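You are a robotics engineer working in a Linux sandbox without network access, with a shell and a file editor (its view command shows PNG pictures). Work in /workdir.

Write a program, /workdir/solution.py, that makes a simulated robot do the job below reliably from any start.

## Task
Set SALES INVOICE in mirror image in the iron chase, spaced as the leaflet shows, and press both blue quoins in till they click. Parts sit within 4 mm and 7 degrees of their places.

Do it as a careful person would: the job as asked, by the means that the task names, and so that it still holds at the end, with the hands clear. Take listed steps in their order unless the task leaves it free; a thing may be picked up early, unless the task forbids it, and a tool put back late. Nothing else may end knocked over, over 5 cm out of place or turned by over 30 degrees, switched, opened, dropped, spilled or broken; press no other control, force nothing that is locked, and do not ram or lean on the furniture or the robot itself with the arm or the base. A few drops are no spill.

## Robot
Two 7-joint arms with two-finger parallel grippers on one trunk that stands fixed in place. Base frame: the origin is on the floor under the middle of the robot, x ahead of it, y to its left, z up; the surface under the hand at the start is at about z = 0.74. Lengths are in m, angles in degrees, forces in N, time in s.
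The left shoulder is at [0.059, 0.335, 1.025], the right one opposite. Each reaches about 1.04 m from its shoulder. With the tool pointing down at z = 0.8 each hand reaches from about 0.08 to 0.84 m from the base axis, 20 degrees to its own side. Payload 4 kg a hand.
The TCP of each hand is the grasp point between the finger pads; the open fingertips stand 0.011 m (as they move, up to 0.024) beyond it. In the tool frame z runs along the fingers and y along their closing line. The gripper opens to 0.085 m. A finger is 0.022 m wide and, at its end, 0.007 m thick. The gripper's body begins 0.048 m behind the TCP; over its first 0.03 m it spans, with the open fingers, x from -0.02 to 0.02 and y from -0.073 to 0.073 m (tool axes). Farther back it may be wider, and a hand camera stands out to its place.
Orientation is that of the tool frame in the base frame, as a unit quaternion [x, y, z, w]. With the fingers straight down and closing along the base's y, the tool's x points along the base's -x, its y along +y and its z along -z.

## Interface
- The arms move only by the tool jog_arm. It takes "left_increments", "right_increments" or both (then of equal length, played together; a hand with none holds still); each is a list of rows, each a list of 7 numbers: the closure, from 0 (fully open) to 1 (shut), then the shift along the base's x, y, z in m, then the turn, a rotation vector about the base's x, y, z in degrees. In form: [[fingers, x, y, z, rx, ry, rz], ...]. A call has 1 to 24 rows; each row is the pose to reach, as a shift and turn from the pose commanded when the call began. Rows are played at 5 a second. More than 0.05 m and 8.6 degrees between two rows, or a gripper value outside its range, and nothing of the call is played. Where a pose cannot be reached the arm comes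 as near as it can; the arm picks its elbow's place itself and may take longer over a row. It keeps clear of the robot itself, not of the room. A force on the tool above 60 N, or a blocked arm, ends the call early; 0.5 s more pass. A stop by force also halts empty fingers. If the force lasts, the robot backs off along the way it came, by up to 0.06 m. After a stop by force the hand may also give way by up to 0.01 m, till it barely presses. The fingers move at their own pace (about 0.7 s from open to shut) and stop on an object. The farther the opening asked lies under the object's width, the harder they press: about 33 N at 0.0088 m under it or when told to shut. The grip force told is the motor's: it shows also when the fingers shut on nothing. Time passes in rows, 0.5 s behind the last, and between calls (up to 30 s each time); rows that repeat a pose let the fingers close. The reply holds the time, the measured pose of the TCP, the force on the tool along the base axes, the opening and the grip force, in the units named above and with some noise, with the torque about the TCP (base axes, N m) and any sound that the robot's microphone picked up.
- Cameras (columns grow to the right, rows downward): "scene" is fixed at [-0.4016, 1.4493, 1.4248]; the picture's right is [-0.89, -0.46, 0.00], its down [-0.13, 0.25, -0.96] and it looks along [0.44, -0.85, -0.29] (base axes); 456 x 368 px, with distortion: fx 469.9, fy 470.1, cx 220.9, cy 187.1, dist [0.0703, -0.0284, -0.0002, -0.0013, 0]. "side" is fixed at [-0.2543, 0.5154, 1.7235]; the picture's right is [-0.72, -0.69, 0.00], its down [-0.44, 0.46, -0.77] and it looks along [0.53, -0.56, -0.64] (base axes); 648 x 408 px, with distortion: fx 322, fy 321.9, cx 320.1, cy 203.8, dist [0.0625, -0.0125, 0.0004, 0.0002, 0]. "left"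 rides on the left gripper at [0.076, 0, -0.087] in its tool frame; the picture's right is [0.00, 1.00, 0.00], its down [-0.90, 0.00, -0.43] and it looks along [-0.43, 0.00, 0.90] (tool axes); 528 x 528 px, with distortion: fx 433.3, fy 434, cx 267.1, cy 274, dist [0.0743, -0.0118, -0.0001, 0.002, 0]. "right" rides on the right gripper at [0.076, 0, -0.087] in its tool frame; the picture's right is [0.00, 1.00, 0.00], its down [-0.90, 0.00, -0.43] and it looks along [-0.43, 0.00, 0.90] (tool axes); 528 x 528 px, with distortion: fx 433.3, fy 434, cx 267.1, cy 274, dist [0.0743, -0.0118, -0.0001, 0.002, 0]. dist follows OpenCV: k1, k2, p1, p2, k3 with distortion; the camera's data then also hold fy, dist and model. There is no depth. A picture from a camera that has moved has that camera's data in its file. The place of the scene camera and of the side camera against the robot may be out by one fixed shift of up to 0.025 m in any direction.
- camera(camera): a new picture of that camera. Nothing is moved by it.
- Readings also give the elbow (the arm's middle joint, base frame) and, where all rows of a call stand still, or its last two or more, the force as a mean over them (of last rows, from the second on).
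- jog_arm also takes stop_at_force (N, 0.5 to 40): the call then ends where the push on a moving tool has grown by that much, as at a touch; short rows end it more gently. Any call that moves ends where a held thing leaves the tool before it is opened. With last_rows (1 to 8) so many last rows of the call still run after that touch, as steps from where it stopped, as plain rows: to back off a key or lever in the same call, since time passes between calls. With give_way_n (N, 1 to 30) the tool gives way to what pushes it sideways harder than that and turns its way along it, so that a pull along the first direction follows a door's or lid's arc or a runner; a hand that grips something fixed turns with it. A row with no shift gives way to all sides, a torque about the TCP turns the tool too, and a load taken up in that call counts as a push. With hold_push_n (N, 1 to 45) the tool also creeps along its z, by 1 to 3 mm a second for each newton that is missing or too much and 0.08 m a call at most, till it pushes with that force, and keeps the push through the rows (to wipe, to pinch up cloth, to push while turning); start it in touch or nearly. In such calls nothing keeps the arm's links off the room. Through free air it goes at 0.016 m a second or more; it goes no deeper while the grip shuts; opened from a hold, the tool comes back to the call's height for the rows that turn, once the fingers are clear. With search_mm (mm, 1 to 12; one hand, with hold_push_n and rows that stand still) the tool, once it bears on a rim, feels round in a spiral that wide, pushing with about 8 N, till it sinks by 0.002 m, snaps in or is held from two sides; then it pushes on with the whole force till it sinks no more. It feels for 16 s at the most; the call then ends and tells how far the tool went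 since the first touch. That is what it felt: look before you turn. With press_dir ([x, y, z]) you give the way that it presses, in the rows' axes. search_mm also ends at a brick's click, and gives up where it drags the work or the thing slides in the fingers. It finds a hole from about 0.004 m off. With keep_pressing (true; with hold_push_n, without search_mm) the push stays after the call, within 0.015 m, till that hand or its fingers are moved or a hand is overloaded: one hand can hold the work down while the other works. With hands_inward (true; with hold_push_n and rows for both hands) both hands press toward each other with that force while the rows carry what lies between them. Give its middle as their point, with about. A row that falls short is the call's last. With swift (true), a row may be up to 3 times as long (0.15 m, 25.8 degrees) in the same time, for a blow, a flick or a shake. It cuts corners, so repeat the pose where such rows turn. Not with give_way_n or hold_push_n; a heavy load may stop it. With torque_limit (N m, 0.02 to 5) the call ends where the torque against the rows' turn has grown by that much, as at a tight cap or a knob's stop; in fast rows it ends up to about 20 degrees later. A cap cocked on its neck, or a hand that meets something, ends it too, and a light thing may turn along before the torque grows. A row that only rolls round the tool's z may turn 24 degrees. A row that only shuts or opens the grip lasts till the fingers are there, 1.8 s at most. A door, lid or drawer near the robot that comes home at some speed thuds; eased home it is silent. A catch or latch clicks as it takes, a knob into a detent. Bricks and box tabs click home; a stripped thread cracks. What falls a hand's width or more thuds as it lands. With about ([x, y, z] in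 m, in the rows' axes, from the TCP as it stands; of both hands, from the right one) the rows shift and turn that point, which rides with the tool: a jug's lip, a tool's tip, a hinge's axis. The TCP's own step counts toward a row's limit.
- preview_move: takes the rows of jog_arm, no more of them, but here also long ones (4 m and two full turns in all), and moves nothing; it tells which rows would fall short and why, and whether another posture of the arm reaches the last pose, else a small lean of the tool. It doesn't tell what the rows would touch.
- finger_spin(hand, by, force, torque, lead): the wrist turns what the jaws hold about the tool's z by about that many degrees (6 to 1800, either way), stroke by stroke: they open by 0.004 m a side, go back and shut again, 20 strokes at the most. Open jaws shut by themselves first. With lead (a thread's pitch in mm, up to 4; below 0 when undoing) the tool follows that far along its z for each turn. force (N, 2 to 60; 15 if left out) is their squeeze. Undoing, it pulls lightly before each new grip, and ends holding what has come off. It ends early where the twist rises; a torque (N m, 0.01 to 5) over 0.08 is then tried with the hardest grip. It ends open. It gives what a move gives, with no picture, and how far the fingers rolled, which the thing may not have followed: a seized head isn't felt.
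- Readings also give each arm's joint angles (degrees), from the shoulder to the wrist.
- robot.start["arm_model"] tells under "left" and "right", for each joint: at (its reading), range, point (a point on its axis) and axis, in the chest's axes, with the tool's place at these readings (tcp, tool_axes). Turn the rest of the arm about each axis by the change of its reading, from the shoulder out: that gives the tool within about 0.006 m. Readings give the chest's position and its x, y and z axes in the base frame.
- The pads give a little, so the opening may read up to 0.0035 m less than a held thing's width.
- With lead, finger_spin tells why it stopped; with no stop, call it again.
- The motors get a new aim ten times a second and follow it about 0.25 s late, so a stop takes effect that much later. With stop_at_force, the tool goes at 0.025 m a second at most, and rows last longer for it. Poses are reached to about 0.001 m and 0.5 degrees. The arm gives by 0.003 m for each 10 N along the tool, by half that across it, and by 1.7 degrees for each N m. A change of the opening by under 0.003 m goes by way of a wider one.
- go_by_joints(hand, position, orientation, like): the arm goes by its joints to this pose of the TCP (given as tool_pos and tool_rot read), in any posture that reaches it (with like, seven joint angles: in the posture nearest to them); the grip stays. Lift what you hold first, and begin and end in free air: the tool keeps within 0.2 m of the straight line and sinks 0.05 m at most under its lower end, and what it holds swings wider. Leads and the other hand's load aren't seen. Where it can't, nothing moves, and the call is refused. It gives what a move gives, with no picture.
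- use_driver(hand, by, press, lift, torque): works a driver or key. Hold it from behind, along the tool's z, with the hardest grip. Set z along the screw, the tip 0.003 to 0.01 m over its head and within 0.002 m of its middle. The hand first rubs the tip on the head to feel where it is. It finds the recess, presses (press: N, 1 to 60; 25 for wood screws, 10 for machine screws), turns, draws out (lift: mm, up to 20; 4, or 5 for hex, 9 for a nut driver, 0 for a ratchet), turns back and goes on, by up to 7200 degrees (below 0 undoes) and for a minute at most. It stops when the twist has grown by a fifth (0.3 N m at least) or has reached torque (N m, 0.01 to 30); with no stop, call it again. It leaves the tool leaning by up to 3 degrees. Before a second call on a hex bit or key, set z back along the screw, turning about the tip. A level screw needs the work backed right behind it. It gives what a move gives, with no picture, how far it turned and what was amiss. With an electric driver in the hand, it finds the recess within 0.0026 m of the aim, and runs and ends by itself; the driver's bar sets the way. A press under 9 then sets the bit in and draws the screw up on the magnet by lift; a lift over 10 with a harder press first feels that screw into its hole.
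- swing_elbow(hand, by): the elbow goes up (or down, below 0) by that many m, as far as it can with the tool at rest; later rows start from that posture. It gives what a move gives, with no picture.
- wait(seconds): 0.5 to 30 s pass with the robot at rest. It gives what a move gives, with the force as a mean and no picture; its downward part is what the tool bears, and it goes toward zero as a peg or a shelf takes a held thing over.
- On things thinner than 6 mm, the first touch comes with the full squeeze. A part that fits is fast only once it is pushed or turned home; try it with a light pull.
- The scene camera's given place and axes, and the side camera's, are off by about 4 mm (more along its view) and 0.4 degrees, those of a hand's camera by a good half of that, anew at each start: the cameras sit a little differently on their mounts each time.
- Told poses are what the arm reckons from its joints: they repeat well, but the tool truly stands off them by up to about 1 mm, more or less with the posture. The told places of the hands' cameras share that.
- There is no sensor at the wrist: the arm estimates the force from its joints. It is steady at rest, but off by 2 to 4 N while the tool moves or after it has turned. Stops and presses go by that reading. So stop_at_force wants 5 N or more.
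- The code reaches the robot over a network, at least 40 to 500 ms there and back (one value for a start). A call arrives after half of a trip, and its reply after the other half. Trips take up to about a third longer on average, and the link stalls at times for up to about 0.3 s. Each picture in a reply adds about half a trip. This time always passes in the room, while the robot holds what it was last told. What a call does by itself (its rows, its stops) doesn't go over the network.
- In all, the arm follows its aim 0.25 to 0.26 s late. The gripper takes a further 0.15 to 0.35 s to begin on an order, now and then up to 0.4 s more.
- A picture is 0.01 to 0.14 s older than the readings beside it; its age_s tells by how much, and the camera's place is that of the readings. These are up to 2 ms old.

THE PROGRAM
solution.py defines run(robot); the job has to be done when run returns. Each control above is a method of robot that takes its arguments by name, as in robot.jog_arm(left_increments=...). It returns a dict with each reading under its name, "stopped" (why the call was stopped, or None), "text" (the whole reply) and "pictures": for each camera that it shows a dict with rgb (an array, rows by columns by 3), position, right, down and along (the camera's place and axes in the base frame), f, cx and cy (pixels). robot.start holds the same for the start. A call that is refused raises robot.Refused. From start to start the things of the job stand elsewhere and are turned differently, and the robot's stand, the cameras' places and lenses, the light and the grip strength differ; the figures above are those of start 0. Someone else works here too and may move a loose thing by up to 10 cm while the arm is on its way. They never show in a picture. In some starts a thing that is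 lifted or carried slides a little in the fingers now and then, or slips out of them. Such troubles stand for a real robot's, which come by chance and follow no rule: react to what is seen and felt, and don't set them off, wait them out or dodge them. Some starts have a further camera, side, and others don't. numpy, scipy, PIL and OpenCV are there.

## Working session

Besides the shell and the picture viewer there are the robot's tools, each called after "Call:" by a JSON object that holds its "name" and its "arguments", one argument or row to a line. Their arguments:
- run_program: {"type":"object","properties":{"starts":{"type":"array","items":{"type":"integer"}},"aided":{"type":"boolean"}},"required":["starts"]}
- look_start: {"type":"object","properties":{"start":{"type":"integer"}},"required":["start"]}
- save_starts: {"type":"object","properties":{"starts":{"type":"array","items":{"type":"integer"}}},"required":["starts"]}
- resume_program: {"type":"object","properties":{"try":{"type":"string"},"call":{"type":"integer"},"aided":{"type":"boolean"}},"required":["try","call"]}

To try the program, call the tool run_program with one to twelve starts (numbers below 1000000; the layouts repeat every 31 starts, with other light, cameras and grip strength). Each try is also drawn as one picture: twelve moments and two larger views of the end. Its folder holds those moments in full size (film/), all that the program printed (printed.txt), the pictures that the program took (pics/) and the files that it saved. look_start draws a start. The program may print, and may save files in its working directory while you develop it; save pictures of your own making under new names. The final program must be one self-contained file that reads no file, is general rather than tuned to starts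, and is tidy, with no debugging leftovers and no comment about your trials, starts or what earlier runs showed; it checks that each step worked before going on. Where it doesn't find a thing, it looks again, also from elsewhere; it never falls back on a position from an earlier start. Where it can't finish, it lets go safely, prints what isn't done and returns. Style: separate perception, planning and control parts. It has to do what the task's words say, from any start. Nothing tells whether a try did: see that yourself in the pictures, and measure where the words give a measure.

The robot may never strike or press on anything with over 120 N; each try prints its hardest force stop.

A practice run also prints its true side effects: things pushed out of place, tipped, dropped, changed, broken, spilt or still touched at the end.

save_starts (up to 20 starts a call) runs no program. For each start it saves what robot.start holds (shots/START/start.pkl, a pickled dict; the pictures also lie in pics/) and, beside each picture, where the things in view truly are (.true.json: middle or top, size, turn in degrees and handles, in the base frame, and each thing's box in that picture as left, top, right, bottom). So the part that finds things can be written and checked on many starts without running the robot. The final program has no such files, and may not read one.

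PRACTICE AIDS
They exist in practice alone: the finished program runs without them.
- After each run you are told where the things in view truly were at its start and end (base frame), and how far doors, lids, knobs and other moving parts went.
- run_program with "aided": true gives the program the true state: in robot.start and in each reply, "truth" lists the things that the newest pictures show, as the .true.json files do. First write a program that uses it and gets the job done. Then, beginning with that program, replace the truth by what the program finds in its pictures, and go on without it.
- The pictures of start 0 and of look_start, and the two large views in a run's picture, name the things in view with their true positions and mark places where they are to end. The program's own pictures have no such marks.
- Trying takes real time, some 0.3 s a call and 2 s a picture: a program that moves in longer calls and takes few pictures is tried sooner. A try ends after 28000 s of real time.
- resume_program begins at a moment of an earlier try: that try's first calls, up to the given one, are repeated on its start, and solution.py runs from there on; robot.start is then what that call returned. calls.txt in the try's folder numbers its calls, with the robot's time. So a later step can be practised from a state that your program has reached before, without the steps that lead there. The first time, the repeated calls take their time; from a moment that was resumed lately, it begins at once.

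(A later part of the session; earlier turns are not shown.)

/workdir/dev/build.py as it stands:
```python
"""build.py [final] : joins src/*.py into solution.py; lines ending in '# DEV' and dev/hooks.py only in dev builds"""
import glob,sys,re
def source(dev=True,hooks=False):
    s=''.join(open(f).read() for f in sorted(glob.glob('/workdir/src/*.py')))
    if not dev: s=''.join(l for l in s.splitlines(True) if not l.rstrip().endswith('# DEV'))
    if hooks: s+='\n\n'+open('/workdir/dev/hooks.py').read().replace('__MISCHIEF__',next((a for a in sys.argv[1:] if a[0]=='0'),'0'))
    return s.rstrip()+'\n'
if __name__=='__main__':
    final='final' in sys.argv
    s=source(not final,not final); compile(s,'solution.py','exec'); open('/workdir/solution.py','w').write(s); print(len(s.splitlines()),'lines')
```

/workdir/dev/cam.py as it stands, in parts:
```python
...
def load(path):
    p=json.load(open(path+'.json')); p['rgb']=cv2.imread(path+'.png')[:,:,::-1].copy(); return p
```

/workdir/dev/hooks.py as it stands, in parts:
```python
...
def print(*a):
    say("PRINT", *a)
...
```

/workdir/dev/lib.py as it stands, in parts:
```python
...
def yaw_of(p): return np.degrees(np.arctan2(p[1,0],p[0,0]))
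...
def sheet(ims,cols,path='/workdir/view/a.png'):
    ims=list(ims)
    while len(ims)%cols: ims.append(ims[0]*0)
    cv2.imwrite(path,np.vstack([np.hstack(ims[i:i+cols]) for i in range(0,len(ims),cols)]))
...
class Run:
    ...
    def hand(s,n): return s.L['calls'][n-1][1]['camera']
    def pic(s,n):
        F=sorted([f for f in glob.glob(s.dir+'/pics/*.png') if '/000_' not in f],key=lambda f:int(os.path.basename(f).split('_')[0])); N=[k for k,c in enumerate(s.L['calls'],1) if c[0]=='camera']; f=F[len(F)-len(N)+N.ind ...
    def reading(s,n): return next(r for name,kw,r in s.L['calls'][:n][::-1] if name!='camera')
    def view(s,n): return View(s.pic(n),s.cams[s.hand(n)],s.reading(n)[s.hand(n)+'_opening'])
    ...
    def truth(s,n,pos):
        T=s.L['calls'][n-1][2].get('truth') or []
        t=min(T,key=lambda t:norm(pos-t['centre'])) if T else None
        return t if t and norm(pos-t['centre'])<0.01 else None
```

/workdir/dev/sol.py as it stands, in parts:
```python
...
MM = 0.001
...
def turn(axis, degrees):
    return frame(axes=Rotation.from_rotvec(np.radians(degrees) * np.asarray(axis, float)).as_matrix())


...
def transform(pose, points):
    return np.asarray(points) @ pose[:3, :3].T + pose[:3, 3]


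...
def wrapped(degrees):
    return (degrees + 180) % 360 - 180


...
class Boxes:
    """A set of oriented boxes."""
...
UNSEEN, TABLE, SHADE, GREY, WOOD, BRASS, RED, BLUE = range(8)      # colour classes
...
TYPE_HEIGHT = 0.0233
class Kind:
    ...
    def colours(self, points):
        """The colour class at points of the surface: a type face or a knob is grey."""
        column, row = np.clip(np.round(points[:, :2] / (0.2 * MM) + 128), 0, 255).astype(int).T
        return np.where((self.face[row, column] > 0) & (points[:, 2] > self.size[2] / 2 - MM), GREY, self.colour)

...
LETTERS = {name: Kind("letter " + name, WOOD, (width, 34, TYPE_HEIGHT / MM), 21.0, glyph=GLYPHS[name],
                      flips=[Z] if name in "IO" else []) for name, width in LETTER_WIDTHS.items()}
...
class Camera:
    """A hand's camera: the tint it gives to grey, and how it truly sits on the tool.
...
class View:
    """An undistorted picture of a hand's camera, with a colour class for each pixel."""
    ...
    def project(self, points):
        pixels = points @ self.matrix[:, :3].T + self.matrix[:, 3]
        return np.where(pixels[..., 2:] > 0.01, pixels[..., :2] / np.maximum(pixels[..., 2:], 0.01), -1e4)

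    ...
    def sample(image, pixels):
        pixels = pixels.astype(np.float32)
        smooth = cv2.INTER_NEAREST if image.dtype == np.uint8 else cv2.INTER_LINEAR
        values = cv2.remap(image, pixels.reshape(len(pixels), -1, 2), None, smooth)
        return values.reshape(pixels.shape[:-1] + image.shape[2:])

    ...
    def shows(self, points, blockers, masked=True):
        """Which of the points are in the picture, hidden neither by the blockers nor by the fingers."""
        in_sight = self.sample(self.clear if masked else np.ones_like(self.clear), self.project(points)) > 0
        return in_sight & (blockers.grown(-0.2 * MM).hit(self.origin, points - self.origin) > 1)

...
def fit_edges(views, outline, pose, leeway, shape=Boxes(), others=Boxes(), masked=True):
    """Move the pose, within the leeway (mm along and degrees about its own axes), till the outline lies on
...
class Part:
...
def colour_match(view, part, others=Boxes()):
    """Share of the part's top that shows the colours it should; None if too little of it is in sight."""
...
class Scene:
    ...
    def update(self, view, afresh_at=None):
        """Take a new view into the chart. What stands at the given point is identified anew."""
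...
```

Call:
{"name": "run_program", "arguments": {
  "starts": [10,15,19,49,45,47,35,34],
  "aided": true
}}

```text
start 10: the program ran to its end; ended at 846 s after 461 calls; force stops 0; side effects: none; picture: runs/016_start10/film.png
truly, at the start (base frame, m): letter s block middle [0.776, 0.081, 0.752], turned -3.0 degrees; letter a block middle [0.4, 0.058, 0.752], turned 170.0 degrees; letter l block middle [0.503, 0.014, 0.752], turned 158.0 degrees; letter e block middle [0.669, 0.111, 0.752], turned 29.0 degrees; letter s block middle [0.446, 0.118, 0.752], turned -157.0 degrees; letter i block middle [0.673, 0.344, 0.752], turned 158.0 degrees; letter n block middle [0.394, -0.024, 0.752], turned 71.0 degrees; letter v block middle [0.614, 0.134, 0.752], turned 124.0 degrees; letter o block middle [0.599, 0.266, 0.752], turned 22.0 degrees; letter i block middle [0.67, 0.191, 0.752], turned -120.0 degrees; letter c block middle [0.535, 0.275, 0.752], turned -148.0 degrees; letter e block middle [0.736, 0.385, 0.752], turned -146.0 degrees; lead spacer middle [0.396, -0.313, 0.749], turned 135.0 degrees; lead spacer middle [0.689, -0.267, 0.749], turned 104.0 degrees; long spacing stick middle [0.61, -0.468, 0.749], turned 172.0 degrees; long spacing stick middle [0.377, -0.158, 0.749], turned -81.0 degrees
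truly, at the end (base frame, m): letter s block middle [0.682, -0.106, 0.764], turned -90.0 degrees; letter a block middle [0.682, -0.08, 0.764], turned -90.0 degrees; letter l block middle [0.682, -0.057, 0.764], turned -90.0 degrees; letter e block middle [0.682, -0.038, 0.764], turned -90.0 degrees; letter s block middle [0.682, -0.017, 0.764], turned -90.0 degrees; letter i block middle [0.635, -0.037, 0.764], turned -90.0 degrees; letter n block middle [0.635, -0.107, 0.764], turned 90.0 degrees; letter v block middle [0.635, -0.08, 0.764], turned -90.0 degrees; letter o block middle [0.635, -0.055, 0.764], turned -90.0 degrees; letter i block middle [0.635, -0.128, 0.764], turned -90.0 degrees; letter c block middle [0.635, -0.019, 0.764], turned -90.0 degrees; letter e block middle [0.635, 0.003, 0.764], turned -90.0 degrees; lead spacer middle [0.682, 0.003, 0.761], turned -90.0 degrees; lead spacer middle [0.682, -0.127, 0.761], turned 91.0 degrees; long spacing stick middle [0.609, -0.062, 0.761], turned 90.0 degrees; long spacing stick middle [0.707, -0.062, 0.761], turned -90.0 degrees
Setback: the lead spacer slipped out of the fingers
Setback: the letter E slipped out of the fingers 
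cpu 76 set 20 locked 2

start 15: the program ran to its end; ended at 1705 s after 825 calls; force stops 0; side effects: none; picture: runs/016_start15/film.png
truly, at the start (base frame, m): letter s block middle [0.73, 0.305, 0.752], turned -126.0 degrees; letter a block middle [0.629, 0.49, 0.752], turned 38.0 degrees; letter l block middle [0.821, 0.253, 0.752], turned 128.0 degrees; letter e block middle [0.578, -0.099, 0.752], turned -177.0 degrees; letter s block middle [0.63, 0.182, 0.752], turned 135.0 degrees; letter i block middle [0.746, 0.165, 0.752], turned 56.0 degrees; letter n block middle [0.71, 0.227, 0.752], turned -136.0 degrees; letter v block middle [0.409, 0.056, 0.752], turned -38.0 degrees; letter o block middle [0.624, 0.341, 0.752], turned -146.0 degrees; letter i block middle [0.514, 0.363, 0.752], turned -161.0 degrees; letter c block middle [0.571, 0.15, 0.752], turned -153.0 degrees; letter e block middle [0.525, 0.042, 0.752], turned -154.0 degrees; lead spacer middle [0.633, -0.418, 0.749], turned -78.0 degrees; lead spacer middle [0.639, -0.211, 0.749], turned 9.0 degrees; long spacing stick middle [0.832, -0.174, 0.749], turned 96.0 degrees; long spacing stick middle [0.89, -0.399, 0.749], turned -179.0 degrees
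truly, at the end (base frame, m): letter s block middle [0.732, 0.033, 0.764], turned -90.0 degrees; letter a block middle [0.629, 0.49, 0.752], turned 38.0 degrees; letter l block middle [0.732, -0.007, 0.764], turned -90.0 degrees; letter e block middle [0.684, 0.053, 0.764], turned -90.0 degrees; letter s block middle [0.732, -0.053, 0.764], turned -90.0 degrees; letter i block middle [0.684, 0.014, 0.764], turned 90.0 degrees; letter n block middle [0.71, 0.227, 0.752], turned -136.0 degrees; letter v block middle [0.732, -0.029, 0.764], turned 90.0 degrees; letter o block middle [0.684, -0.006, 0.764], turned -92.0 degrees; letter i block middle [0.514, 0.363, 0.752], turned -161.0 degrees; letter c block middle [0.684, 0.032, 0.764], turned -90.0 degrees; letter e block middle [0.732, 0.012, 0.764], turned -90.0 degrees; lead spacer middle [0.732, -0.076, 0.761], turned 90.0 degrees; lead spacer middle [0.732, 0.054, 0.761], turned 90.0 degrees; long spacing stick middle [0.832, -0.174, 0.749], turned 96.0 degrees; long spacing stick middle [0.757, -0.011, 0.761], turned -90.0 degrees
lution.py", line 1475, in do
    raise Setback("one step has failed too often")
<run_path>.Setback: one step has failed too often

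Giving up: one step has failed too often
Not done: the letter V is not in its place.
Not done: the letter N is not in its place.
Not done: the letter I is not in its place.
Not done: the long spacing stick is not in its place.
Not done: the red side stick is not in its place.
Not done: the long quoin is not in its place.
Not done: the short quoin is not in its place. 
cpu 367 set 13 locked 0

start 19: the program ran to its end; ended at 587 s after 372 calls; force stops 0; side effects: none; picture: runs/016_start19/film.png
truly, at the start (base frame, m): letter s block middle [0.713, 0.205, 0.752], turned -162.0 degrees; letter a block middle [0.77, 0.285, 0.752], turned -21.0 degrees; letter l block middle [0.627, 0.173, 0.752], turned 154.0 degrees; letter e block middle [0.432, 0.065, 0.752], turned -94.0 degrees; letter s block middle [0.617, 0.393, 0.752], turned -52.0 degrees; letter i block middle [0.578, 0.197, 0.752], turned 171.0 degrees; letter n block middle [0.541, 0.299, 0.752], turned 59.0 degrees; letter v block middle [0.388, 0.196, 0.752], turned -63.0 degrees; letter o block middle [0.608, 0.337, 0.752], turned -74.0 degrees; letter i block middle [0.575, 0.142, 0.752], turned 119.0 degrees; letter c block middle [0.472, 0.292, 0.752], turned 121.0 degrees; letter e block middle [0.787, -0.099, 0.752], turned -52.0 degrees; lead spacer middle [0.484, -0.487, 0.749], turned -114.0 degrees; lead spacer middle [0.514, 0.036, 0.749], turned -178.0 degrees; long spacing stick middle [0.436, -0.093, 0.749], turned -60.0 degrees; long spacing stick middle [0.625, -0.346, 0.749], turned 89.0 degrees
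truly, at the end (base frame, m): letter s block middle [0.682, -0.054, 0.764], turned -90.0 degrees; letter a block middle [0.682, -0.03, 0.764], turned -90.0 degrees; letter l block middle [0.682, -0.007, 0.764], turned -90.0 degrees; letter e block middle [0.682, 0.012, 0.764], turned -90.0 degrees; letter s block middle [0.682, 0.033, 0.764], turned -90.0 degrees; letter i block middle [0.635, 0.014, 0.764], turned -90.0 degrees; letter n block middle [0.635, -0.057, 0.764], turned 90.0 degrees; letter v block middle [0.635, -0.03, 0.764], turned -90.0 degrees; letter o block middle [0.635, -0.005, 0.764], turned -90.0 degrees; letter i block middle [0.635, -0.078, 0.764], turned -90.0 degrees; letter c block middle [0.635, 0.032, 0.764], turned -90.0 degrees; letter e block middle [0.635, 0.053, 0.764], turned -90.0 degrees; lead spacer middle [0.682, -0.075, 0.761], turned 90.0 degrees; lead spacer middle [0.682, 0.054, 0.761], turned 90.0 degrees; long spacing stick middle [0.609, -0.011, 0.761], turned -90.0 degrees; long spacing stick middle [0.707, -0.012, 0.761], turned -90.0 degrees
 
cpu 29 set 20 locked 2

start 49: the program ran to its end; ended at 644 s after 387 calls; force stops 0; side effects: none; picture: runs/016_start49/film.png
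truly, at the start (base frame, m): letter s block middle [0.61, 0.492, 0.752], turned 121.0 degrees; letter a block middle [0.637, 0.251, 0.752], turned 177.0 degrees; letter l block middle [0.589, 0.248, 0.752], turned 20.0 degrees; letter e block middle [0.706, 0.214, 0.752], turned 61.0 degrees; letter s block middle [0.515, 0.319, 0.752], turned -63.0 degrees; letter i block middle [0.537, 0.209, 0.752], turned 127.0 degrees; letter n block middle [0.804, 0.382, 0.752], turned 85.0 degrees; letter v block middle [0.364, 0.084, 0.752], turned 70.0 degrees; letter o block middle [0.469, 0.141, 0.752], turned 42.0 degrees; letter i block middle [0.533, 0.381, 0.752], turned -93.0 degrees; letter c block middle [0.672, 0.304, 0.752], turned -166.0 degrees; letter e block middle [0.313, 0.18, 0.752], turned 48.0 degrees; lead spacer middle [0.465, -0.098, 0.749], turned -71.0 degrees; lead spacer middle [0.609, -0.311, 0.749], turned -67.0 degrees; long spacing stick middle [0.465, -0.196, 0.749], turned 25.0 degrees; long spacing stick middle [0.443, 0.031, 0.749], turned -70.0 degrees
truly, at the end (base frame, m): letter s block middle [0.682, 0.083, 0.764], turned -90.0 degrees; letter a block middle [0.682, 0.02, 0.764], turned -90.0 degrees; letter l block middle [0.682, 0.043, 0.764], turned -90.0 degrees; letter e block middle [0.682, 0.062, 0.764], turned -90.0 degrees; letter s block middle [0.682, -0.004, 0.764], turned -90.0 degrees; letter i block middle [0.635, 0.064, 0.764], turned -90.0 degrees; letter n block middle [0.635, -0.007, 0.764], turned 90.0 degrees; letter v block middle [0.635, 0.02, 0.764], turned -90.0 degrees; letter o block middle [0.635, 0.045, 0.764], turned 90.0 degrees; letter i block middle [0.635, -0.028, 0.764], turned 90.0 degrees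; letter c block middle [0.635, 0.082, 0.764], turned -90.0 degrees; letter e block middle [0.635, 0.103, 0.764], turned -90.0 degrees; lead spacer middle [0.682, 0.104, 0.761], turned 90.0 degrees; lead spacer middle [0.682, -0.025, 0.761], turned 90.0 degrees; long spacing stick middle [0.609, 0.039, 0.761], turned -90.0 degrees; long spacing stick middle [0.707, 0.039, 0.761], turned -90.0 degrees
 
cpu 33 set 20 locked 2

start 45: the program ran to its end; ended at 758 s after 426 calls; force stops 0; side effects: none; picture: runs/016_start45/film.png
truly, at the start (base frame, m): letter s block middle [0.604, 0.22, 0.752], turned 177.0 degrees; letter a block middle [0.739, 0.315, 0.752], turned 53.0 degrees; letter l block middle [0.374, 0.303, 0.752], turned -124.0 degrees; letter e block middle [0.661, 0.277, 0.752], turned -94.0 degrees; letter s block middle [0.441, 0.234, 0.752], turned -76.0 degrees; letter i block middle [0.544, 0.319, 0.752], turned 107.0 degrees; letter n block middle [0.677, 0.435, 0.752], turned -134.0 degrees; letter v block middle [0.768, 0.553, 0.752], turned -109.0 degrees; letter o block middle [0.79, 0.18, 0.752], turned -52.0 degrees; letter i block middle [0.366, 0.244, 0.752], turned 18.0 degrees; letter c block middle [0.62, 0.335, 0.752], turned -47.0 degrees; letter e block middle [0.554, 0.209, 0.752], turned -104.0 degrees; lead spacer middle [0.538, -0.227, 0.749], turned 104.0 degrees; lead spacer middle [0.955, -0.243, 0.749], turned 121.0 degrees; long spacing stick middle [0.432, 0.109, 0.749], turned 56.0 degrees; long spacing stick middle [0.524, -0.317, 0.749], turned 161.0 degrees
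truly, at the end (base frame, m): letter s block middle [0.682, -0.004, 0.764], turned -90.0 degrees; letter a block middle [0.682, 0.02, 0.764], turned -90.0 degrees; letter l block middle [0.682, 0.043, 0.764], turned -90.0 degrees; letter e block middle [0.635, 0.103, 0.764], turned -90.0 degrees; letter s block middle [0.682, 0.083, 0.764], turned -90.0 degrees; letter i block middle [0.635, 0.063, 0.764], turned -90.0 degrees; letter n block middle [0.635, -0.008, 0.764], turned 90.0 degrees; letter v block middle [0.635, 0.019, 0.764], turned -90.0 degrees; letter o block middle [0.634, 0.044, 0.764], turned -91.0 degrees; letter i block middle [0.635, -0.029, 0.764], turned 90.0 degrees; letter c block middle [0.635, 0.081, 0.764], turned -90.0 degrees; letter e block middle [0.682, 0.062, 0.764], turned -90.0 degrees; lead spacer middle [0.682, 0.103, 0.761], turned 90.0 degrees; lead spacer middle [0.682, -0.025, 0.761], turned 90.0 degrees; long spacing stick middle [0.707, 0.038, 0.761], turned -90.0 degrees; long spacing stick middle [0.608, 0.038, 0.761], turned 89.0 degrees
 
cpu 53 set 20 locked 2

start 47: the program ran to its end; ended at 1120 s after 523 calls; force stops 0; side effects: none; picture: runs/016_start47/film.png
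truly, at the start (base frame, m): letter s block middle [0.64, 0.246, 0.752], turned 90.0 degrees; letter a block middle [0.585, 0.465, 0.752], turned 151.0 degrees; letter l block middle [0.571, 0.384, 0.752], turned -144.0 degrees; letter e block middle [0.442, 0.104, 0.752], turned 38.0 degrees; letter s block middle [0.634, 0.175, 0.752], turned -114.0 degrees; letter i block middle [0.574, 0.208, 0.752], turned -57.0 degrees; letter n block middle [0.521, 0.111, 0.752], turned -114.0 degrees; letter v block middle [0.348, 0.195, 0.752], turned 142.0 degrees; letter o block middle [0.781, 0.059, 0.752], turned -67.0 degrees; letter i block middle [0.798, 0.424, 0.752], turned -120.0 degrees; letter c block middle [0.506, 0.229, 0.752], turned -162.0 degrees; letter e block middle [0.509, -0.052, 0.752], turned -144.0 degrees; lead spacer middle [0.438, 0.04, 0.749], turned -120.0 degrees; lead spacer middle [0.788, -0.072, 0.749], turned -152.0 degrees; long spacing stick middle [0.473, -0.367, 0.749], turned 11.0 degrees; long spacing stick middle [0.587, -0.305, 0.749], turned -79.0 degrees
truly, at the end (base frame, m): letter s block middle [0.682, -0.054, 0.764], turned -90.0 degrees; letter a block middle [0.682, -0.03, 0.764], turned -90.0 degrees; letter l block middle [0.682, -0.007, 0.764], turned -90.0 degrees; letter e block middle [0.682, 0.012, 0.764], turned -90.0 degrees; letter s block middle [0.682, 0.033, 0.764], turned -90.0 degrees; letter i block middle [0.635, 0.014, 0.764], turned 90.0 degrees; letter n block middle [0.635, -0.057, 0.764], turned 90.0 degrees; letter v block middle [0.635, -0.03, 0.764], turned -90.0 degrees; letter o block middle [0.635, -0.005, 0.764], turned -90.0 degrees; letter i block middle [0.635, -0.078, 0.764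], turned -90.0 degrees; letter c block middle [0.635, 0.032, 0.764], turned -90.0 degrees; letter e block middle [0.635, 0.053, 0.764], turned -90.0 degrees; lead spacer middle [0.682, 0.054, 0.761], turned 90.0 degrees; lead spacer middle [0.682, -0.075, 0.761], turned 109.0 degrees; long spacing stick middle [0.609, -0.011, 0.761], turned -90.0 degrees; long spacing stick middle [0.707, -0.011, 0.761], turned 90.0 degrees
Setback: the letter A slipped out of the fingers
Setback: the lead spacer is no longer where it was
Setback: the brass rule slipped out of the fingers
Setback: the long quoin slipped out of the fingers
Setback: the long quoin slipped out of the fingers 
cpu 155 set 20 locked 2

start 35: the program ran to its end; ended at 714 s after 415 calls; force stops 0; side effects: none; picture: runs/016_start35/film.png
truly, at the start (base frame, m): letter s block middle [0.694, 0.21, 0.752], turned 166.0 degrees; letter a block middle [0.494, 0.271, 0.752], turned -77.0 degrees; letter l block middle [0.763, 0.086, 0.752], turned -47.0 degrees; letter e block middle [0.466, -0.039, 0.752], turned -150.0 degrees; letter s block middle [0.686, 0.377, 0.752], turned 138.0 degrees; letter i block middle [0.622, 0.355, 0.752], turned 159.0 degrees; letter n block middle [0.441, 0.148, 0.752], turned -108.0 degrees; letter v block middle [0.759, 0.239, 0.752], turned -128.0 degrees; letter o block middle [0.697, 0.286, 0.752], turned 97.0 degrees; letter i block middle [0.555, 0.317, 0.752], turned -156.0 degrees; letter c block middle [0.578, 0.227, 0.752], turned 26.0 degrees; letter e block middle [0.46, 0.095, 0.752], turned 77.0 degrees; lead spacer middle [0.422, 0.023, 0.749], turned 150.0 degrees; lead spacer middle [0.853, -0.245, 0.749], turned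 135.0 degrees; long spacing stick middle [0.35, -0.195, 0.749], turned -45.0 degrees; long spacing stick middle [0.633, -0.251, 0.749], turned -87.0 degrees
truly, at the end (base frame, m): letter s block middle [0.682, 0.083, 0.764], turned -90.0 degrees; letter a block middle [0.682, 0.02, 0.764], turned -90.0 degrees; letter l block middle [0.682, 0.043, 0.764], turned -90.0 degrees; letter e block middle [0.682, 0.062, 0.764], turned -90.0 degrees; letter s block middle [0.682, -0.005, 0.764], turned -90.0 degrees; letter i block middle [0.635, -0.028, 0.764], turned -90.0 degrees; letter n block middle [0.635, -0.007, 0.764], turned 90.0 degrees; letter v block middle [0.635, 0.02, 0.764], turned -90.0 degrees; letter o block middle [0.635, 0.045, 0.764], turned 90.0 degrees; letter i block middle [0.635, 0.063, 0.764], turned -90.0 degrees; letter c block middle [0.635, 0.081, 0.764], turned -90.0 degrees; letter e block middle [0.635, 0.103, 0.764], turned -90.0 degrees; lead spacer middle [0.682, 0.103, 0.761], turned -90.0 degrees; lead spacer middle [0.682, -0.025, 0.761], turned 90.0 degrees; long spacing stick middle [0.707, 0.038, 0.761], turned -90.0 degrees; long spacing stick middle [0.609, 0.038, 0.761], turned -90.0 degrees
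Setback: the long quoin didn't click 
cpu 44 set 20 locked 2

start 34: the program ran to its end; ended at 784 s after 405 calls; force stops 0; side effects: none; picture: runs/016_start34/film.png
truly, at the start (base frame, m): letter s block middle [0.503, -0.013, 0.752], turned 121.0 degrees; letter a block middle [0.547, 0.041, 0.752], turned 61.0 degrees; letter l block middle [0.531, 0.276, 0.752], turned -162.0 degrees; letter e block middle [0.753, 0.206, 0.752], turned -14.0 degrees; letter s block middle [0.568, 0.157, 0.752], turned 25.0 degrees; letter i block middle [0.669, 0.357, 0.752], turned -23.0 degrees; letter n block middle [0.644, 0.015, 0.752], turned -68.0 degrees; letter v block middle [0.823, -0.195, 0.752], turned 158.0 degrees; letter o block middle [0.631, 0.082, 0.752], turned -117.0 degrees; letter i block middle [0.475, 0.247, 0.752], turned -171.0 degrees; letter c block middle [0.762, 0.089, 0.752], turned 137.0 degrees; letter e block middle [0.492, 0.091, 0.752], turned -149.0 degrees; lead spacer middle [0.603, -0.603, 0.749], turned -149.0 degrees; lead spacer middle [0.522, -0.133, 0.749], turned 97.0 degrees; long spacing stick middle [0.491, -0.257, 0.749], turned 52.0 degrees; long spacing stick middle [0.724, -0.513, 0.749], turned -14.0 degrees
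truly, at the end (base frame, m): letter s block middle [0.732, -0.204, 0.764], turned -90.0 degrees; letter a block middle [0.732, -0.18, 0.764], turned -90.0 degrees; letter l block middle [0.732, -0.157, 0.764], turned -90.0 degrees; letter e block middle [0.685, -0.097, 0.764], turned -90.0 degrees; letter s block middle [0.732, -0.117, 0.764], turned -90.0 degrees; letter i block middle [0.685, -0.228, 0.764], turned -90.0 degrees; letter n block middle [0.685, -0.207, 0.764], turned 90.0 degrees; letter v block middle [0.685, -0.18, 0.764], turned -90.0 degrees; letter o block middle [0.685, -0.155, 0.764], turned -90.0 degrees; letter i block middle [0.685, -0.136, 0.764], turned -90.0 degrees; letter c block middle [0.685, -0.118, 0.764], turned -90.0 degrees; letter e block middle [0.732, -0.138, 0.764], turned -90.0 degrees; lead spacer middle [0.732, -0.096, 0.761], turned 90.0 degrees; lead spacer middle [0.732, -0.225, 0.761], turned -90.0 degrees; long spacing stick middle [0.757, -0.161, 0.761], turned -90.0 degrees; long spacing stick middle [0.659, -0.162, 0.761], turned -90.0 degrees
Setback: the long quoin was not between the fingers 
cpu 63 set 20 locked 2
```

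```bash
cd /workdir && cat dev/lib.py dev/glyphs2.py; ls shots | tr '\n' ' '; python - <<'E'
import json,glob
d=json.load(open(glob.glob('/workdir/shots/0/pics/*side*.true.json')[0]))
for t in (d if isinstance(d,list) else d['things']): print(t)
E
grep -n "== 5 " -A12 runs/016_start15/log.txt | head -60
```

```text
import sys,pickle,time; sys.path.insert(0,'/workdir/dev')
import build
open('/workdir/dev/sol.py','w').write(build.source())
sys.dont_write_bytecode=True
from sol import *
import sol
sol.dev=lambda *a:None
np.set_printoptions(suppress=True,linewidth=200)
PAL=np.array([(0,0,0),(0,110,0),(0,60,0),(150,150,150),(0,110,210),(0,255,255),(0,0,255),(255,60,0)],'uint8')
def yaw_of(p): return np.degrees(np.arctan2(p[1,0],p[0,0]))
def err(a,b):
    d=inv(a)@b; return np.r_[d[:3,3]/MM,np.degrees(Rotation.from_matrix(d[:3,:3]).as_rotvec())]
def draw(view,items,scale=2,blockers=None):
    im=cv2.resize(np.clip(view.rgb[...,::-1],0,255).astype('uint8'),None,fx=scale,fy=scale,interpolation=cv2.INTER_CUBIC)
    for outline,pose,shape,col in items:
        P=transform(pose,outline.points); ok=view.shows(P,shape.at(pose)+(blockers or Boxes()),False)
        for u,v in (view.project(P[ok])+0.5)*scale-0.5: cv2.circle(im,(int(round(u)),int(round(v))),1,col,-1)
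    c,_=cv2.findContours(cv2.resize(view.clear,None,fx=scale,fy=scale,interpolation=0),cv2.RETR_LIST,cv2.CHAIN_APPROX_NONE); cv2.drawContours(im,c,-1,(255,0,255),1)
    return im
def sheet(ims,cols,path='/workdir/view/a.png'):
    ims=list(ims)
    while len(ims)%cols: ims.append(ims[0]*0)
    cv2.imwrite(path,np.vstack([np.hstack(ims[i:i+cols]) for i in range(0,len(ims),cols)]))
def kind_of(name):
    if name.startswith('letter'): return LETTERS[name.split()[1].upper()]
    return {k.name:k for k in (SPACER,STICK,SIDE_STICK,RULE,*QUOINS)}.get(name)
def truth_err(part,t):
    k=part.kind; yaw=t['yaw']+(90 if t['size'][0]>t['size'][1] else 0)
    dy=wrapped(yaw_of(part.pose)-yaw)
    if len(k.symmetries)>1: dy=(dy+90)%180-90
    return np.r_[(part.pose[:2,3]-t['centre'][:2])/MM,dy]
import json,glob,os
class Run:
    def __init__(s,name):
        s.dir='/workdir/runs/'+name; s.L=pickle.load(open(s.dir+'/log.pkl','rb')); s.cams={}
        for h,v in s.L['cameras'].items(): c=s.cams[h]=Camera.__new__(Camera); c.offset=np.zeros(3); vars(c).update(v)
    def hand(s,n): return s.L['calls'][n-1][1]['camera']
    def pic(s,n):
        F=sorted([f for f in glob.glob(s.dir+'/pics/*.png') if '/000_' not in f],key=lambda f:int(os.path.basename(f).split('_')[0])); N=[k for k,c in enumerate(s.L['calls'],1) if c[0]=='camera']; f=F[len(F)-len(N)+N.index(n)][:-4]; p=json.load(open(f+'.json')); p['rgb']=cv2.imread(f+'.png')[:,:,::-1].copy(); return p
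    def reading(s,n): return next(r for name,kw,r in s.L['calls'][:n][::-1] if name!='camera')
    def view(s,n): return View(s.pic(n),s.cams[s.hand(n)],s.reading(n)[s.hand(n)+'_opening'])
    def viewat(s,n,tool): v=s.view(n); v.move(tool@inv(v.tool)); return v
    def truth(s,n,pos):
        T=s.L['calls'][n-1][2].get('truth') or []
        t=min(T,key=lambda t:norm(pos-t['centre'])) if T else None
        return t if t and norm(pos-t['centre'])<0.01 else None
import sys; sys.path.insert(0,'dev')
from core0 import *
from scipy import ndimage as ni
from scipy.optimize import least_squares
D=pickle.load(open('/tmp/gl.pkl','rb'))
A,B=np.meshgrid(np.arange(-220,220)+.5,-(np.arange(-220,220)+.5))
out={}; ims=[]
for k,L in sorted(D.items()):
    acc=[]
    for j,(dist,v,T) in enumerate(L):
        for it in range(3):
            im=v.at(v.rgb,v.pr(ap(inv(v.T)@T,np.stack([A,B,0*A],-1)*0.0001)))
            f=cv2.GaussianBlur(im[...,0]+0.6*(im[...,0]-im[...,2]),(0,0),1.5); c=f[100:340,150:290]
            lo=np.percentile(c,25); hi=np.percentile(c,93); m=f<lo+0.36*(hi-lo)
            m=ni.binary_opening(m,iterations=4,structure=np.ones((3,3))); lab,n=ni.label(m); m=lab==1+np.argmax(ni.sum(m,lab,range(1,n+1)))
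            T=T@frame(pos=((A[m].min()+A[m].max())/2*1e-4,(B[m].min()+B[m].max())/2*1e-4,0))
        ang=np.degrees(np.arccos((v.T[2,3]-T[2,3])/dist))
        print(k,round(ang),np.ptp(A[m])+1,np.ptp(B[m])+1,end=' | '); acc.append(cv2.GaussianBlur(m*1.0,(0,0),1.5)); L[j]=(dist,v,T)
    print()
    m=(np.mean(acc,0)>0.5).astype('uint8'); cs,_=cv2.findContours(m,cv2.RETR_LIST,cv2.CHAIN_APPROX_NONE)
    cs=[cv2.approxPolyDP(c,2.2 if k in 'cos' else 4,True)[:,0] for c in sorted(cs,key=len,reverse=True) if len(c)>50]
    out[k]=[np.round((c-219.5)*[1,-1]+0.49*np.sign((c-219.5)*[1,-1])).astype(int) for c in cs]
    i=np.zeros((440,440),'uint8'); cv2.fillPoly(i,cs,255); ims.append(i[50:390:2,70:370:2])
cv2.imwrite('view/a.png',np.hstack(ims))
for k,cs in out.items(): print(k,' / '.join(' '.join(f'{a},{b}' for a,b in c) for c in cs))
Wd=dict(a=27,c=23,e=20,i=13,l=18,n=28,o=24,s=22,v=26)
for k,L in sorted(D.items()):
  for dist,v,T in L:
    x=np.array([0,0,0,0,Wd[k],34,1.3])*MM
    def pts(x):
        b=((-x[4]/2+x[0],-x[5]/2+x[1],-0.0233),(x[4]/2+x[0],x[5]/2+x[1],-x[6])); E=np.array(boxedges(*b)); s=np.linspace(.15,.85,12)[None,:,None]
        return (E[:,:1]+(E[:,1:]-E[:,:1])*s).reshape(-1,3),np.repeat(E[:,1]-E[:,0],12,0),b
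    Ac=inv(v.T)@T
    for r in (2.5,2,1.5):
        P,Tn,b=pts(x); q,n,w=v.peaks(ap(Ac,P),ap(Ac,P+Tn*.01),r); w*=~hidden(inv(Ac)[:3,3],P,[b])
        x=least_squares(lambda x:np.r_[((v.pr(ap(Ac,pts(x)[0]))-q)*n).sum(1)*w,np.repeat(x[:4]*1000,4)],x,loss='soft_l1',f_scale=.2,x_scale=MM).x
    print(k,(x/MM).round(1)[[0,1,4,5,6]],end=' ')
  print()
0 1 10 11 12 13 14 15 16 17 18 19 2 3 4 5 6 7 8 9 {'name': 'letter s block', 'centre': [0.459, -0.003, 0.752], 'size': [0.022, 0.034, 0.023], 'yaw': -19.0, 'tilt': 0, 'foot_top_z': [0.74, 0.763], 'box': [277, 248, 286, 258]}
{'name': 'letter a block', 'centre': [0.563, 0.29, 0.752], 'size': [0.027, 0.034, 0.023], 'yaw': 67.0, 'tilt': 0, 'foot_top_z': [0.74, 0.763], 'box': [197, 279, 203, 289]}
{'name': 'letter l block', 'centre': [0.64, 0.314, 0.752], 'size': [0.018, 0.034, 0.023], 'yaw': -2.0, 'tilt': 0, 'foot_top_z': [0.74, 0.763], 'box': [179, 269, 191, 280]}
{'name': 'letter e block', 'centre': [0.434, 0.31, 0.752], 'size': [0.02, 0.034, 0.023], 'yaw': -89.0, 'tilt': 0, 'foot_top_z': [0.74, 0.763], 'box': [211, 303, 221, 314]}
{'name': 'letter s block', 'centre': [0.481, 0.063, 0.752], 'size': [0.022, 0.034, 0.023], 'yaw': 85.0, 'tilt': 0, 'foot_top_z': [0.74, 0.763], 'box': [260, 254, 270, 265]}
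{'name': 'letter i block', 'centre': [0.748, 0.103, 0.752], 'size': [0.013, 0.034, 0.023], 'yaw': 5.0, 'tilt': 0, 'foot_top_z': [0.74, 0.763], 'box': [214, 228, 223, 236]}
{'name': 'letter n block', 'centre': [0.47, 0.394, 0.752], 'size': [0.028, 0.034, 0.023], 'yaw': -142.0, 'tilt': 0, 'foot_top_z': [0.74, 0.763], 'box': [181, 311, 195, 325]}
{'name': 'letter v block', 'centre': [0.594, 0.18, 0.752], 'size': [0.026, 0.034, 0.023], 'yaw': 108.0, 'tilt': 0, 'foot_top_z': [0.74, 0.763]}
{'name': 'letter o block', 'centre': [0.815, 0.388, 0.752], 'size': [0.024, 0.034, 0.023], 'yaw': 128.0, 'tilt': 0, 'foot_top_z': [0.74, 0.763], 'box': [137, 257, 150, 266]}
{'name': 'letter i block', 'centre': [0.765, -0.07, 0.752], 'size': [0.013, 0.034, 0.023], 'yaw': 41.0, 'tilt': 0, 'foot_top_z': [0.74, 0.763], 'box': [246, 207, 251, 214]}
{'name': 'letter c block', 'centre': [0.89, 0.279, 0.752], 'size': [0.023, 0.034, 0.023], 'yaw': 30.0, 'tilt': 0, 'foot_top_z': [0.74, 0.763], 'box': [157, 233, 168, 242]}
{'name': 'letter e block', 'centre': [0.489, 0.127, 0.752], 'size': [0.02, 0.034, 0.023], 'yaw': 42.0, 'tilt': 0, 'foot_top_z': [0.74, 0.763], 'box': [248, 262, 254, 270]}
{'name': 'lead spacer', 'centre': [0.651, -0.324, 0.749], 'size': [0.019, 0.034, 0.019], 'yaw': -33.0, 'tilt': 0, 'foot_top_z': [0.74, 0.759], 'box': [301, 194, 308, 200]}
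{'name': 'lead spacer', 'centre': [0.78, -0.411, 0.749], 'size': [0.019, 0.034, 0.019], 'yaw': 145.0, 'tilt': 0, 'foot_top_z': [0.74, 0.759], 'box': [296, 176, 303, 182]}
{'name': 'long spacing stick', 'centre': [0.545, -0.536, 0.749], 'size': [0.149, 0.017, 0.019], 'yaw': 45.0, 'tilt': 0, 'foot_top_z': [0.74, 0.759], 'box': [334, 184, 364, 190]}
{'name': 'long spacing stick', 'centre': [0.875, -0.364, 0.749], 'size': [0.149, 0.017, 0.019], 'yaw': 69.0, 'tilt': 0, 'foot_top_z': [0.74, 0.759], 'box': [268, 170, 295, 181]}
75:== 5 letter A right final=True at [406.1  56.4 751.6] yaw 142.3 head -128 lean [-4.  3.  0.] w 26.8 cost 0.6 call 131 t 212.4
76-   down 132 True [0.7 0.2 0.6] [ 34  53 -25  82  24  56 -14]
77-   grip d -1.1
78-   held 136 [-2.2 -0.3  3.  -2.8] 0.76
79-   chase 136 [ 1.1 -1.  -0.8  0.1] 0.8 57.0
80-   aside [ 6. -4.  0.] height 8.0 2
81-   down 137 True [ 0.3 -0.4 -0.5] [ 17  78 -50  23  50  86 146]
82-   pressed [-0.4  0.7  0.6] eased [-1.  -0.6  0.1]
83-   chase 144 [ 0.3 -0.9 -0.1  0. ] 0.9 110.0
84-   meas 144 2 tter S [ 0.6 -1.7] 1.0 0.81 0.81
85-   meas 144 4 tter L [ 0.4 -1.3] 0.7 0.82 0.82
86-   meas 144 5 tter A [ 0.1 -4.1] 3.4 0.75 0.75
87-   chase 146 [-1.5 -1.5 -0.2  0.3] 0.93 220.0
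```

```bash
cd /workdir/dev && cat > letters_set.py <<'E'
"""collects close views of loose letters with their true poses -> /tmp/letters.pkl"""
from lib import *
from multiprocessing import Pool
def one(name):
    try: r=Run(name)
    except Exception: return []
    out=[]
    for e in r.L['events']:
        if e[0]!='plan' or not e[2].startswith('letter'): continue
        n,pose=e[1],e[4]
        if r.L['calls'][n-1][0]!='camera' or pose[2,2]<0.99 or pose[2,3]>0.754: continue
        t=r.truth(n,pose[:3,3])
        if not t or t['tilt']>3 or not t['name'].startswith('letter'): continue
        try: p=r.pic(n)
        except Exception: continue
        out.append(dict(run=name,n=n,pic=p,cam=vars(r.cams[r.hand(n)]),opening=r.reading(n)[r.hand(n)+'_opening'],said=e[2][-1],pose=pose,true=t['name'].split()[1].upper(),yaw=t['yaw'],centre=t['centre']))
    return out
if __name__=='__main__':
    names=sorted(os.path.basename(d) for d in glob.glob('/workdir/runs/*') if os.path.basename(d)[:3]>='008')
    D=sum(Pool(4).map(one,names),[]); pickle.dump(D,open('/tmp/letters.pkl','wb')); print(len(D))
    print(sorted(Counter((d['true'],d['said'],'flip' if abs(wrapped(yaw_of(d['pose'])-d['yaw']))>90 else '') for d in D).items()))
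E
python letters_set.py; nproc
```

```text
436
[(('A', 'A', ''), 40), (('C', 'C', ''), 35), (('E', 'E', ''), 70), (('I', 'I', ''), 29), (('I', 'I', 'flip'), 39), (('L', 'L', ''), 40), (('N', 'N', ''), 19), (('N', 'N', 'flip'), 24), (('O', 'O', ''), 17), (('O', 'O', 'flip'), 16), (('S', 'S', ''), 73), (('V', 'A', 'flip'), 1), (('V', 'V', ''), 33)]
2
```

```bash
cd /workdir/dev && cat > lt1.py <<'E'
from lib import *
D=pickle.load(open('/tmp/letters.pkl','rb'))
def view_of(d):
    c=Camera.__new__(Camera); vars(c).update(d['cam']); return View(d['pic'],c,d['opening'])
print([(d['run'][1:3]+d['run'][9:],int(abs(wrapped(yaw_of(d['pose'])-d['yaw']))>90)) for d in D if d['true']=='N'])
A,B=np.meshgrid(np.arange(-170,170)+.5,-(np.arange(-200,200)+.5))
rows=[[],[]]
for k in 'NSOI':
    acc=[]
    for d in D:
        if d['true']!=k: continue
        v=view_of(d); kind=LETTERS[k]
        sym=copy.copy(kind.outline); sym.points=np.r_[sym.points,sym.points*(-1,-1,1)]; sym.tangents=np.r_[sym.tangents,sym.tangents*(-1,-1,1)]
        T,_=fit_edges([v],sym,d['pose'],(3,3,0,0,0,4),kind.shape)
        if abs(wrapped(yaw_of(T)-d['yaw']))>90: T=T@turn(Z,180)
        px=v.project(transform(T,np.stack([A*1e-4,B*1e-4,0*A+TYPE_HEIGHT/2],-1)))
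        im=v.sample(v.rgb,px); acc.append(im/im[40:360,120:220].mean()*100)
    m=np.mean(acc,0); rows[0].append(np.clip(m[...,::-1],0,255).astype('uint8')); rows[1].append(np.clip(128+3*(m-m[::-1,::-1])[...,[0,0,0]],0,255).astype('uint8'))
sheet(rows[0]+rows[1],4)
E
python lt1.py
```

```text
[('080', 0), ('081', 1), ('0812', 1), ('082', 0), ('090', 0), ('091', 0), ('091', 1), ('0912', 1), ('092', 1), ('100', 0), ('101', 0), ('1012', 0), ('1012', 0), ('102', 0), ('114', 1), ('115', 0), ('119', 0), ('133', 0), ('136', 0), ('136', 0), ('137', 1), ('138', 1), ('138', 1), ('1511', 1), ('1513', 0), ('1513', 0), ('1514', 1), ('1514', 1), ('1516', 1), ('1516', 1), ('1517', 0), ('1518', 0), ('1518', 1), ('1518', 1), ('1518', 1), ('1610', 1), ('1619', 1), ('1634', 1), ('1635', 1), ('1645', 1), ('1647', 1), ('1649', 0), ('1649', 1)]
```

View /workdir/view/a.png

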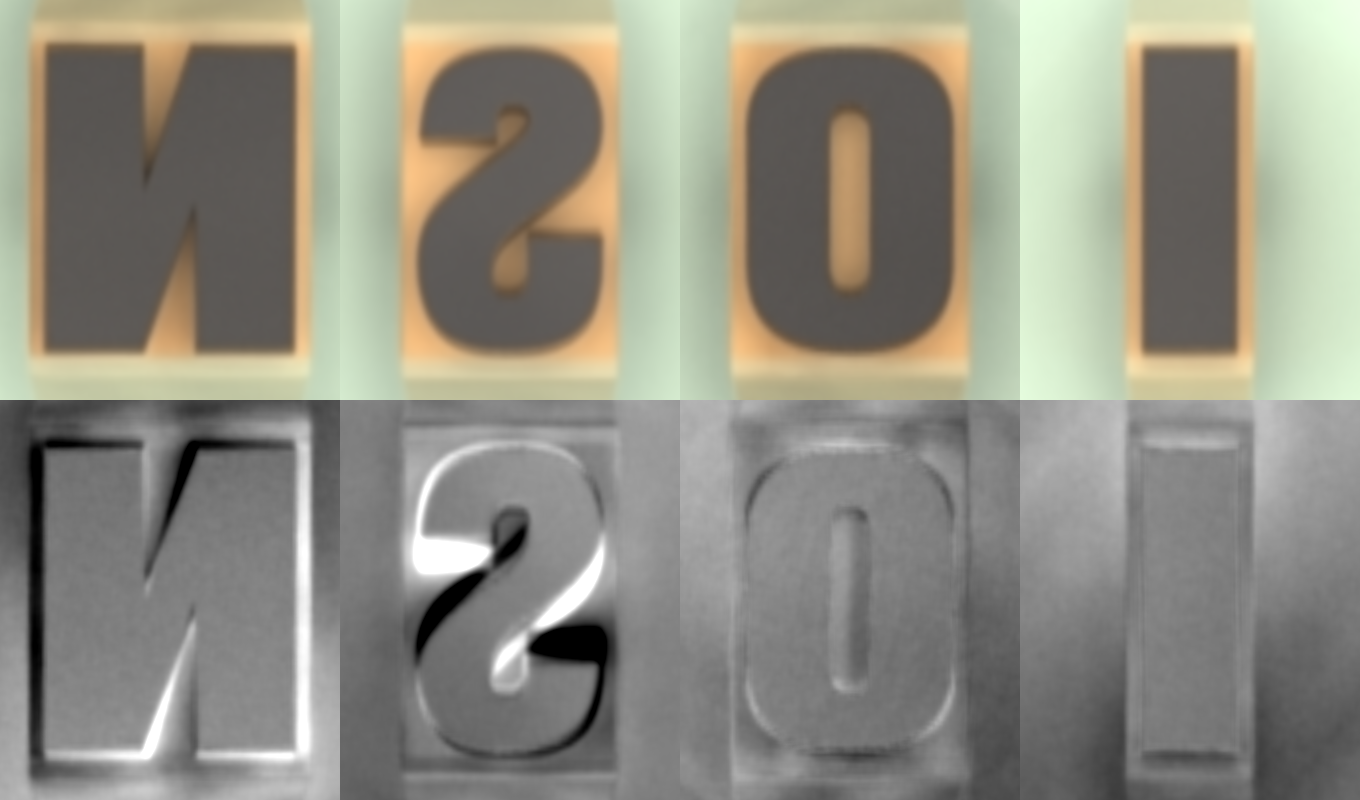

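```bash
cd /workdir/dev && cat > lt2.py <<'E'
from lib import *
from multiprocessing import Pool
D=pickle.load(open('/tmp/letters.pkl','rb'))
def view_of(d):
    c=Camera.__new__(Camera); vars(c).update(d['cam']); return View(d['pic'],c,d['opening'])
def likeness(view, part, others=Boxes()):
    x,y=(np.arange(-h,h,0.4*MM)+0.2*MM for h in part.kind.size[:2]/2-1.0*MM)
    P=np.array(list(itertools.product(x,y,[TYPE_HEIGHT/2])))
    W=transform(part.pose,P); seen=view.shows(W,others)
    ink=(part.kind.colours(P)==GREY)[seen]; rgb=view.sample(view.rgb,view.project(W))[seen]
    F=np.log(rgb+4); F=F-F.mean(0); t=ink-ink.mean()
    w=np.linalg.lstsq(F,t,rcond=None)[0]
    r=np.corrcoef(F[:,2]-F[:,0],t)[0,1]
    return np.corrcoef(F@w,t)[0,1]*np.sign(r), r
def one(i):
    d=D[i]; v=view_of(d); out={}
    T=d['pose'] if abs(wrapped(yaw_of(d['pose'])-d['yaw']))<90 else d['pose']@turn(Z,180)
    for k,kind in LETTERS.items():
        for f in (0,180)[:3-len(kind.symmetries)]:
            pose,share=fit_edges([v],kind.outline,T@turn(Z,f),(4,4,0,0,0,6),kind.shape)
            out[k,f]=(share,colour_match(v,Part(kind,pose)) or 0,*likeness(v,Part(kind,pose)))
    return out
if __name__=='__main__':
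    idx=[i for i,d in enumerate(D) if d['run'][:3]>='011' or d['true'] in 'NVA']
    t=time.time(); R=dict(zip(idx,Pool(2).map(one,idx))); print(time.time()-t,len(idx)); pickle.dump(R,open('/tmp/lt2.pkl','wb'))
    for nm,w in (('share',(1,0,0,0)),('colour',(0,1,0,0)),('lin',(0,0,1,0)),('rb',(0,0,0,1)),('share+rb',(1,0,0,1))):
        print(nm)
        for k in LETTERS:
            S=[{h:np.dot(w,s) for h,s in R[i].items()} for i in idx if D[i]['true']==k]
            good=np.array([s[k,0] for s in S]); bad=[max((x,h) for h,x in s.items() if h!=(k,0) and not(k=='N'==h[0])) for s in S]; m=good-[b[0] for b in bad]
            print('  ',k,'true %.2f..%.2f'%(good.min(),np.median(good)),'wrong max %.2f'%max(bad)[0],'margin min %.2f med %.2f'%(m.min(),np.median(m)),bad[m.argmin()][1], 'N right %.2f'%np.mean([s['N',0]>s['N',180] for s in S]) if k=='N' else '')
E
timeout 570 python lt2.py
```

```text
145.53222346305847 325
share
   A true 0.73..0.91 wrong max 0.74 margin min 0.07 med 0.21 ('V', 180) 
   C true 0.79..0.84 wrong max 0.96 margin min -0.17 med -0.06 ('O', 0) 
   E true 0.66..0.78 wrong max 0.80 margin min -0.08 med 0.05 ('L', 180) 
   I true 0.66..0.75 wrong max 0.65 margin min 0.17 med 0.29 ('L', 0) 
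   L true 0.67..0.79 wrong max 0.80 margin min 0.08 med 0.12 ('L', 180) 
   N true 0.63..0.76 wrong max 0.67 margin min 0.11 med 0.18 ('A', 0) N right 0.40
   O true 0.72..0.83 wrong max 0.77 margin min 0.08 med 0.12 ('C', 180) 
   S true 0.78..0.86 wrong max 0.88 margin min -0.02 med 0.07 ('C', 180) 
   V true 0.71..0.93 wrong max 0.78 margin min -0.02 med 0.25 ('A', 180) 
colour
   A true 0.84..0.93 wrong max 0.92 margin min 0.03 med 0.07 ('I', 0) 
   C true 0.74..0.81 wrong max 0.79 margin min -0.01 med 0.05 ('L', 0) 
   E true 0.79..0.89 wrong max 0.93 margin min -0.08 med 0.02 ('I', 0) 
   I true 0.71..0.80 wrong max 0.94 margin min -0.08 med 0.11 ('L', 180) 
   L true 0.78..0.96 wrong max 0.76 margin min 0.13 med 0.23 ('E', 0) 
   N true 0.81..0.93 wrong max 1.00 margin min -0.11 med -0.02 ('I', 0) N right 0.33
   O true 0.76..0.85 wrong max 0.83 margin min -0.01 med 0.03 ('C', 0) 
   S true 0.80..0.87 wrong max 0.82 margin min 0.00 med 0.10 ('S', 180) 
   V true 0.85..0.94 wrong max 0.86 margin min 0.07 med 0.12 ('I', 0) 
lin
   A true 0.88..0.92 wrong max 0.79 margin min 0.11 med 0.19 ('V', 180) 
   C true 0.88..0.90 wrong max 0.81 margin min 0.08 med 0.10 ('O', 0) 
   E true 0.85..0.88 wrong max 0.71 margin min 0.17 med 0.24 ('L', 0) 
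   I true 0.67..0.75 wrong max 0.82 margin min -0.12 med -0.04 ('L', 0) 
   L true 0.90..0.92 wrong max 0.67 margin min 0.24 med 0.29 ('E', 0) 
   N true 0.84..0.88 wrong max 0.81 margin min 0.06 med 0.16 ('I', 0) N right 0.02
   O true 0.90..0.92 wrong max 0.78 margin min 0.14 med 0.19 ('C', 0) 
   S true 0.87..0.91 wrong max 0.76 margin min 0.13 med 0.17 ('S', 180) 
   V true 0.88..0.93 wrong max 0.77 margin min 0.13 med 0.20 ('A', 180) 
rb
   A true 0.76..0.88 wrong max 0.77 margin min 0.03 med 0.19 ('V', 180) 
   C true 0.76..0.86 wrong max 0.75 margin min 0.11 med 0.13 ('O', 0) 
   E true 0.76..0.84 wrong max 0.68 margin min 0.14 med 0.22 ('L', 0) 
   I true 0.43..0.66 wrong max 0.71 margin min -0.11 med 0.19 ('L', 180) 
   L true 0.83..0.89 wrong max 0.57 margin min 0.34 med 0.39 ('E', 0) 
   N true 0.69..0.84 wrong max 0.75 margin min 0.08 med 0.19 ('I', 0) N right 0.02
   O true 0.80..0.89 wrong max 0.75 margin min 0.14 med 0.17 ('C', 180) 
   S true 0.77..0.89 wrong max 0.74 margin min 0.14 med 0.20 ('S', 180) 
   V true 0.83..0.92 wrong max 0.72 margin min 0.21 med 0.24 ('A', 180) 
share+rb
   A true 1.50..1.79 wrong max 1.48 margin min 0.10 med 0.47 ('V', 180) 
   C true 1.56..1.70 wrong max 1.70 margin min -0.03 med 0.07 ('O', 0) 
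   E true 1.51..1.62 wrong max 1.42 margin min 0.16 med 0.36 ('L', 0) 
   I true 1.14..1.40 wrong max 1.10 margin min 0.37 med 0.56 ('L', 0) 
   L true 1.58..1.67 wrong max 1.23 margin min 0.47 med 0.62 ('E', 0) 
   N true 1.34..1.61 wrong max 1.32 margin min 0.29 med 0.44 ('I', 0) N right 0.21
   O true 1.59..1.71 wrong max 1.47 margin min 0.24 med 0.30 ('C', 180) 
   S true 1.55..1.75 wrong max 1.60 margin min 0.20 med 0.28 ('S', 180) 
   V true 1.54..1.84 wrong max 1.49 margin min 0.26 med 0.58 ('A', 180) 
```

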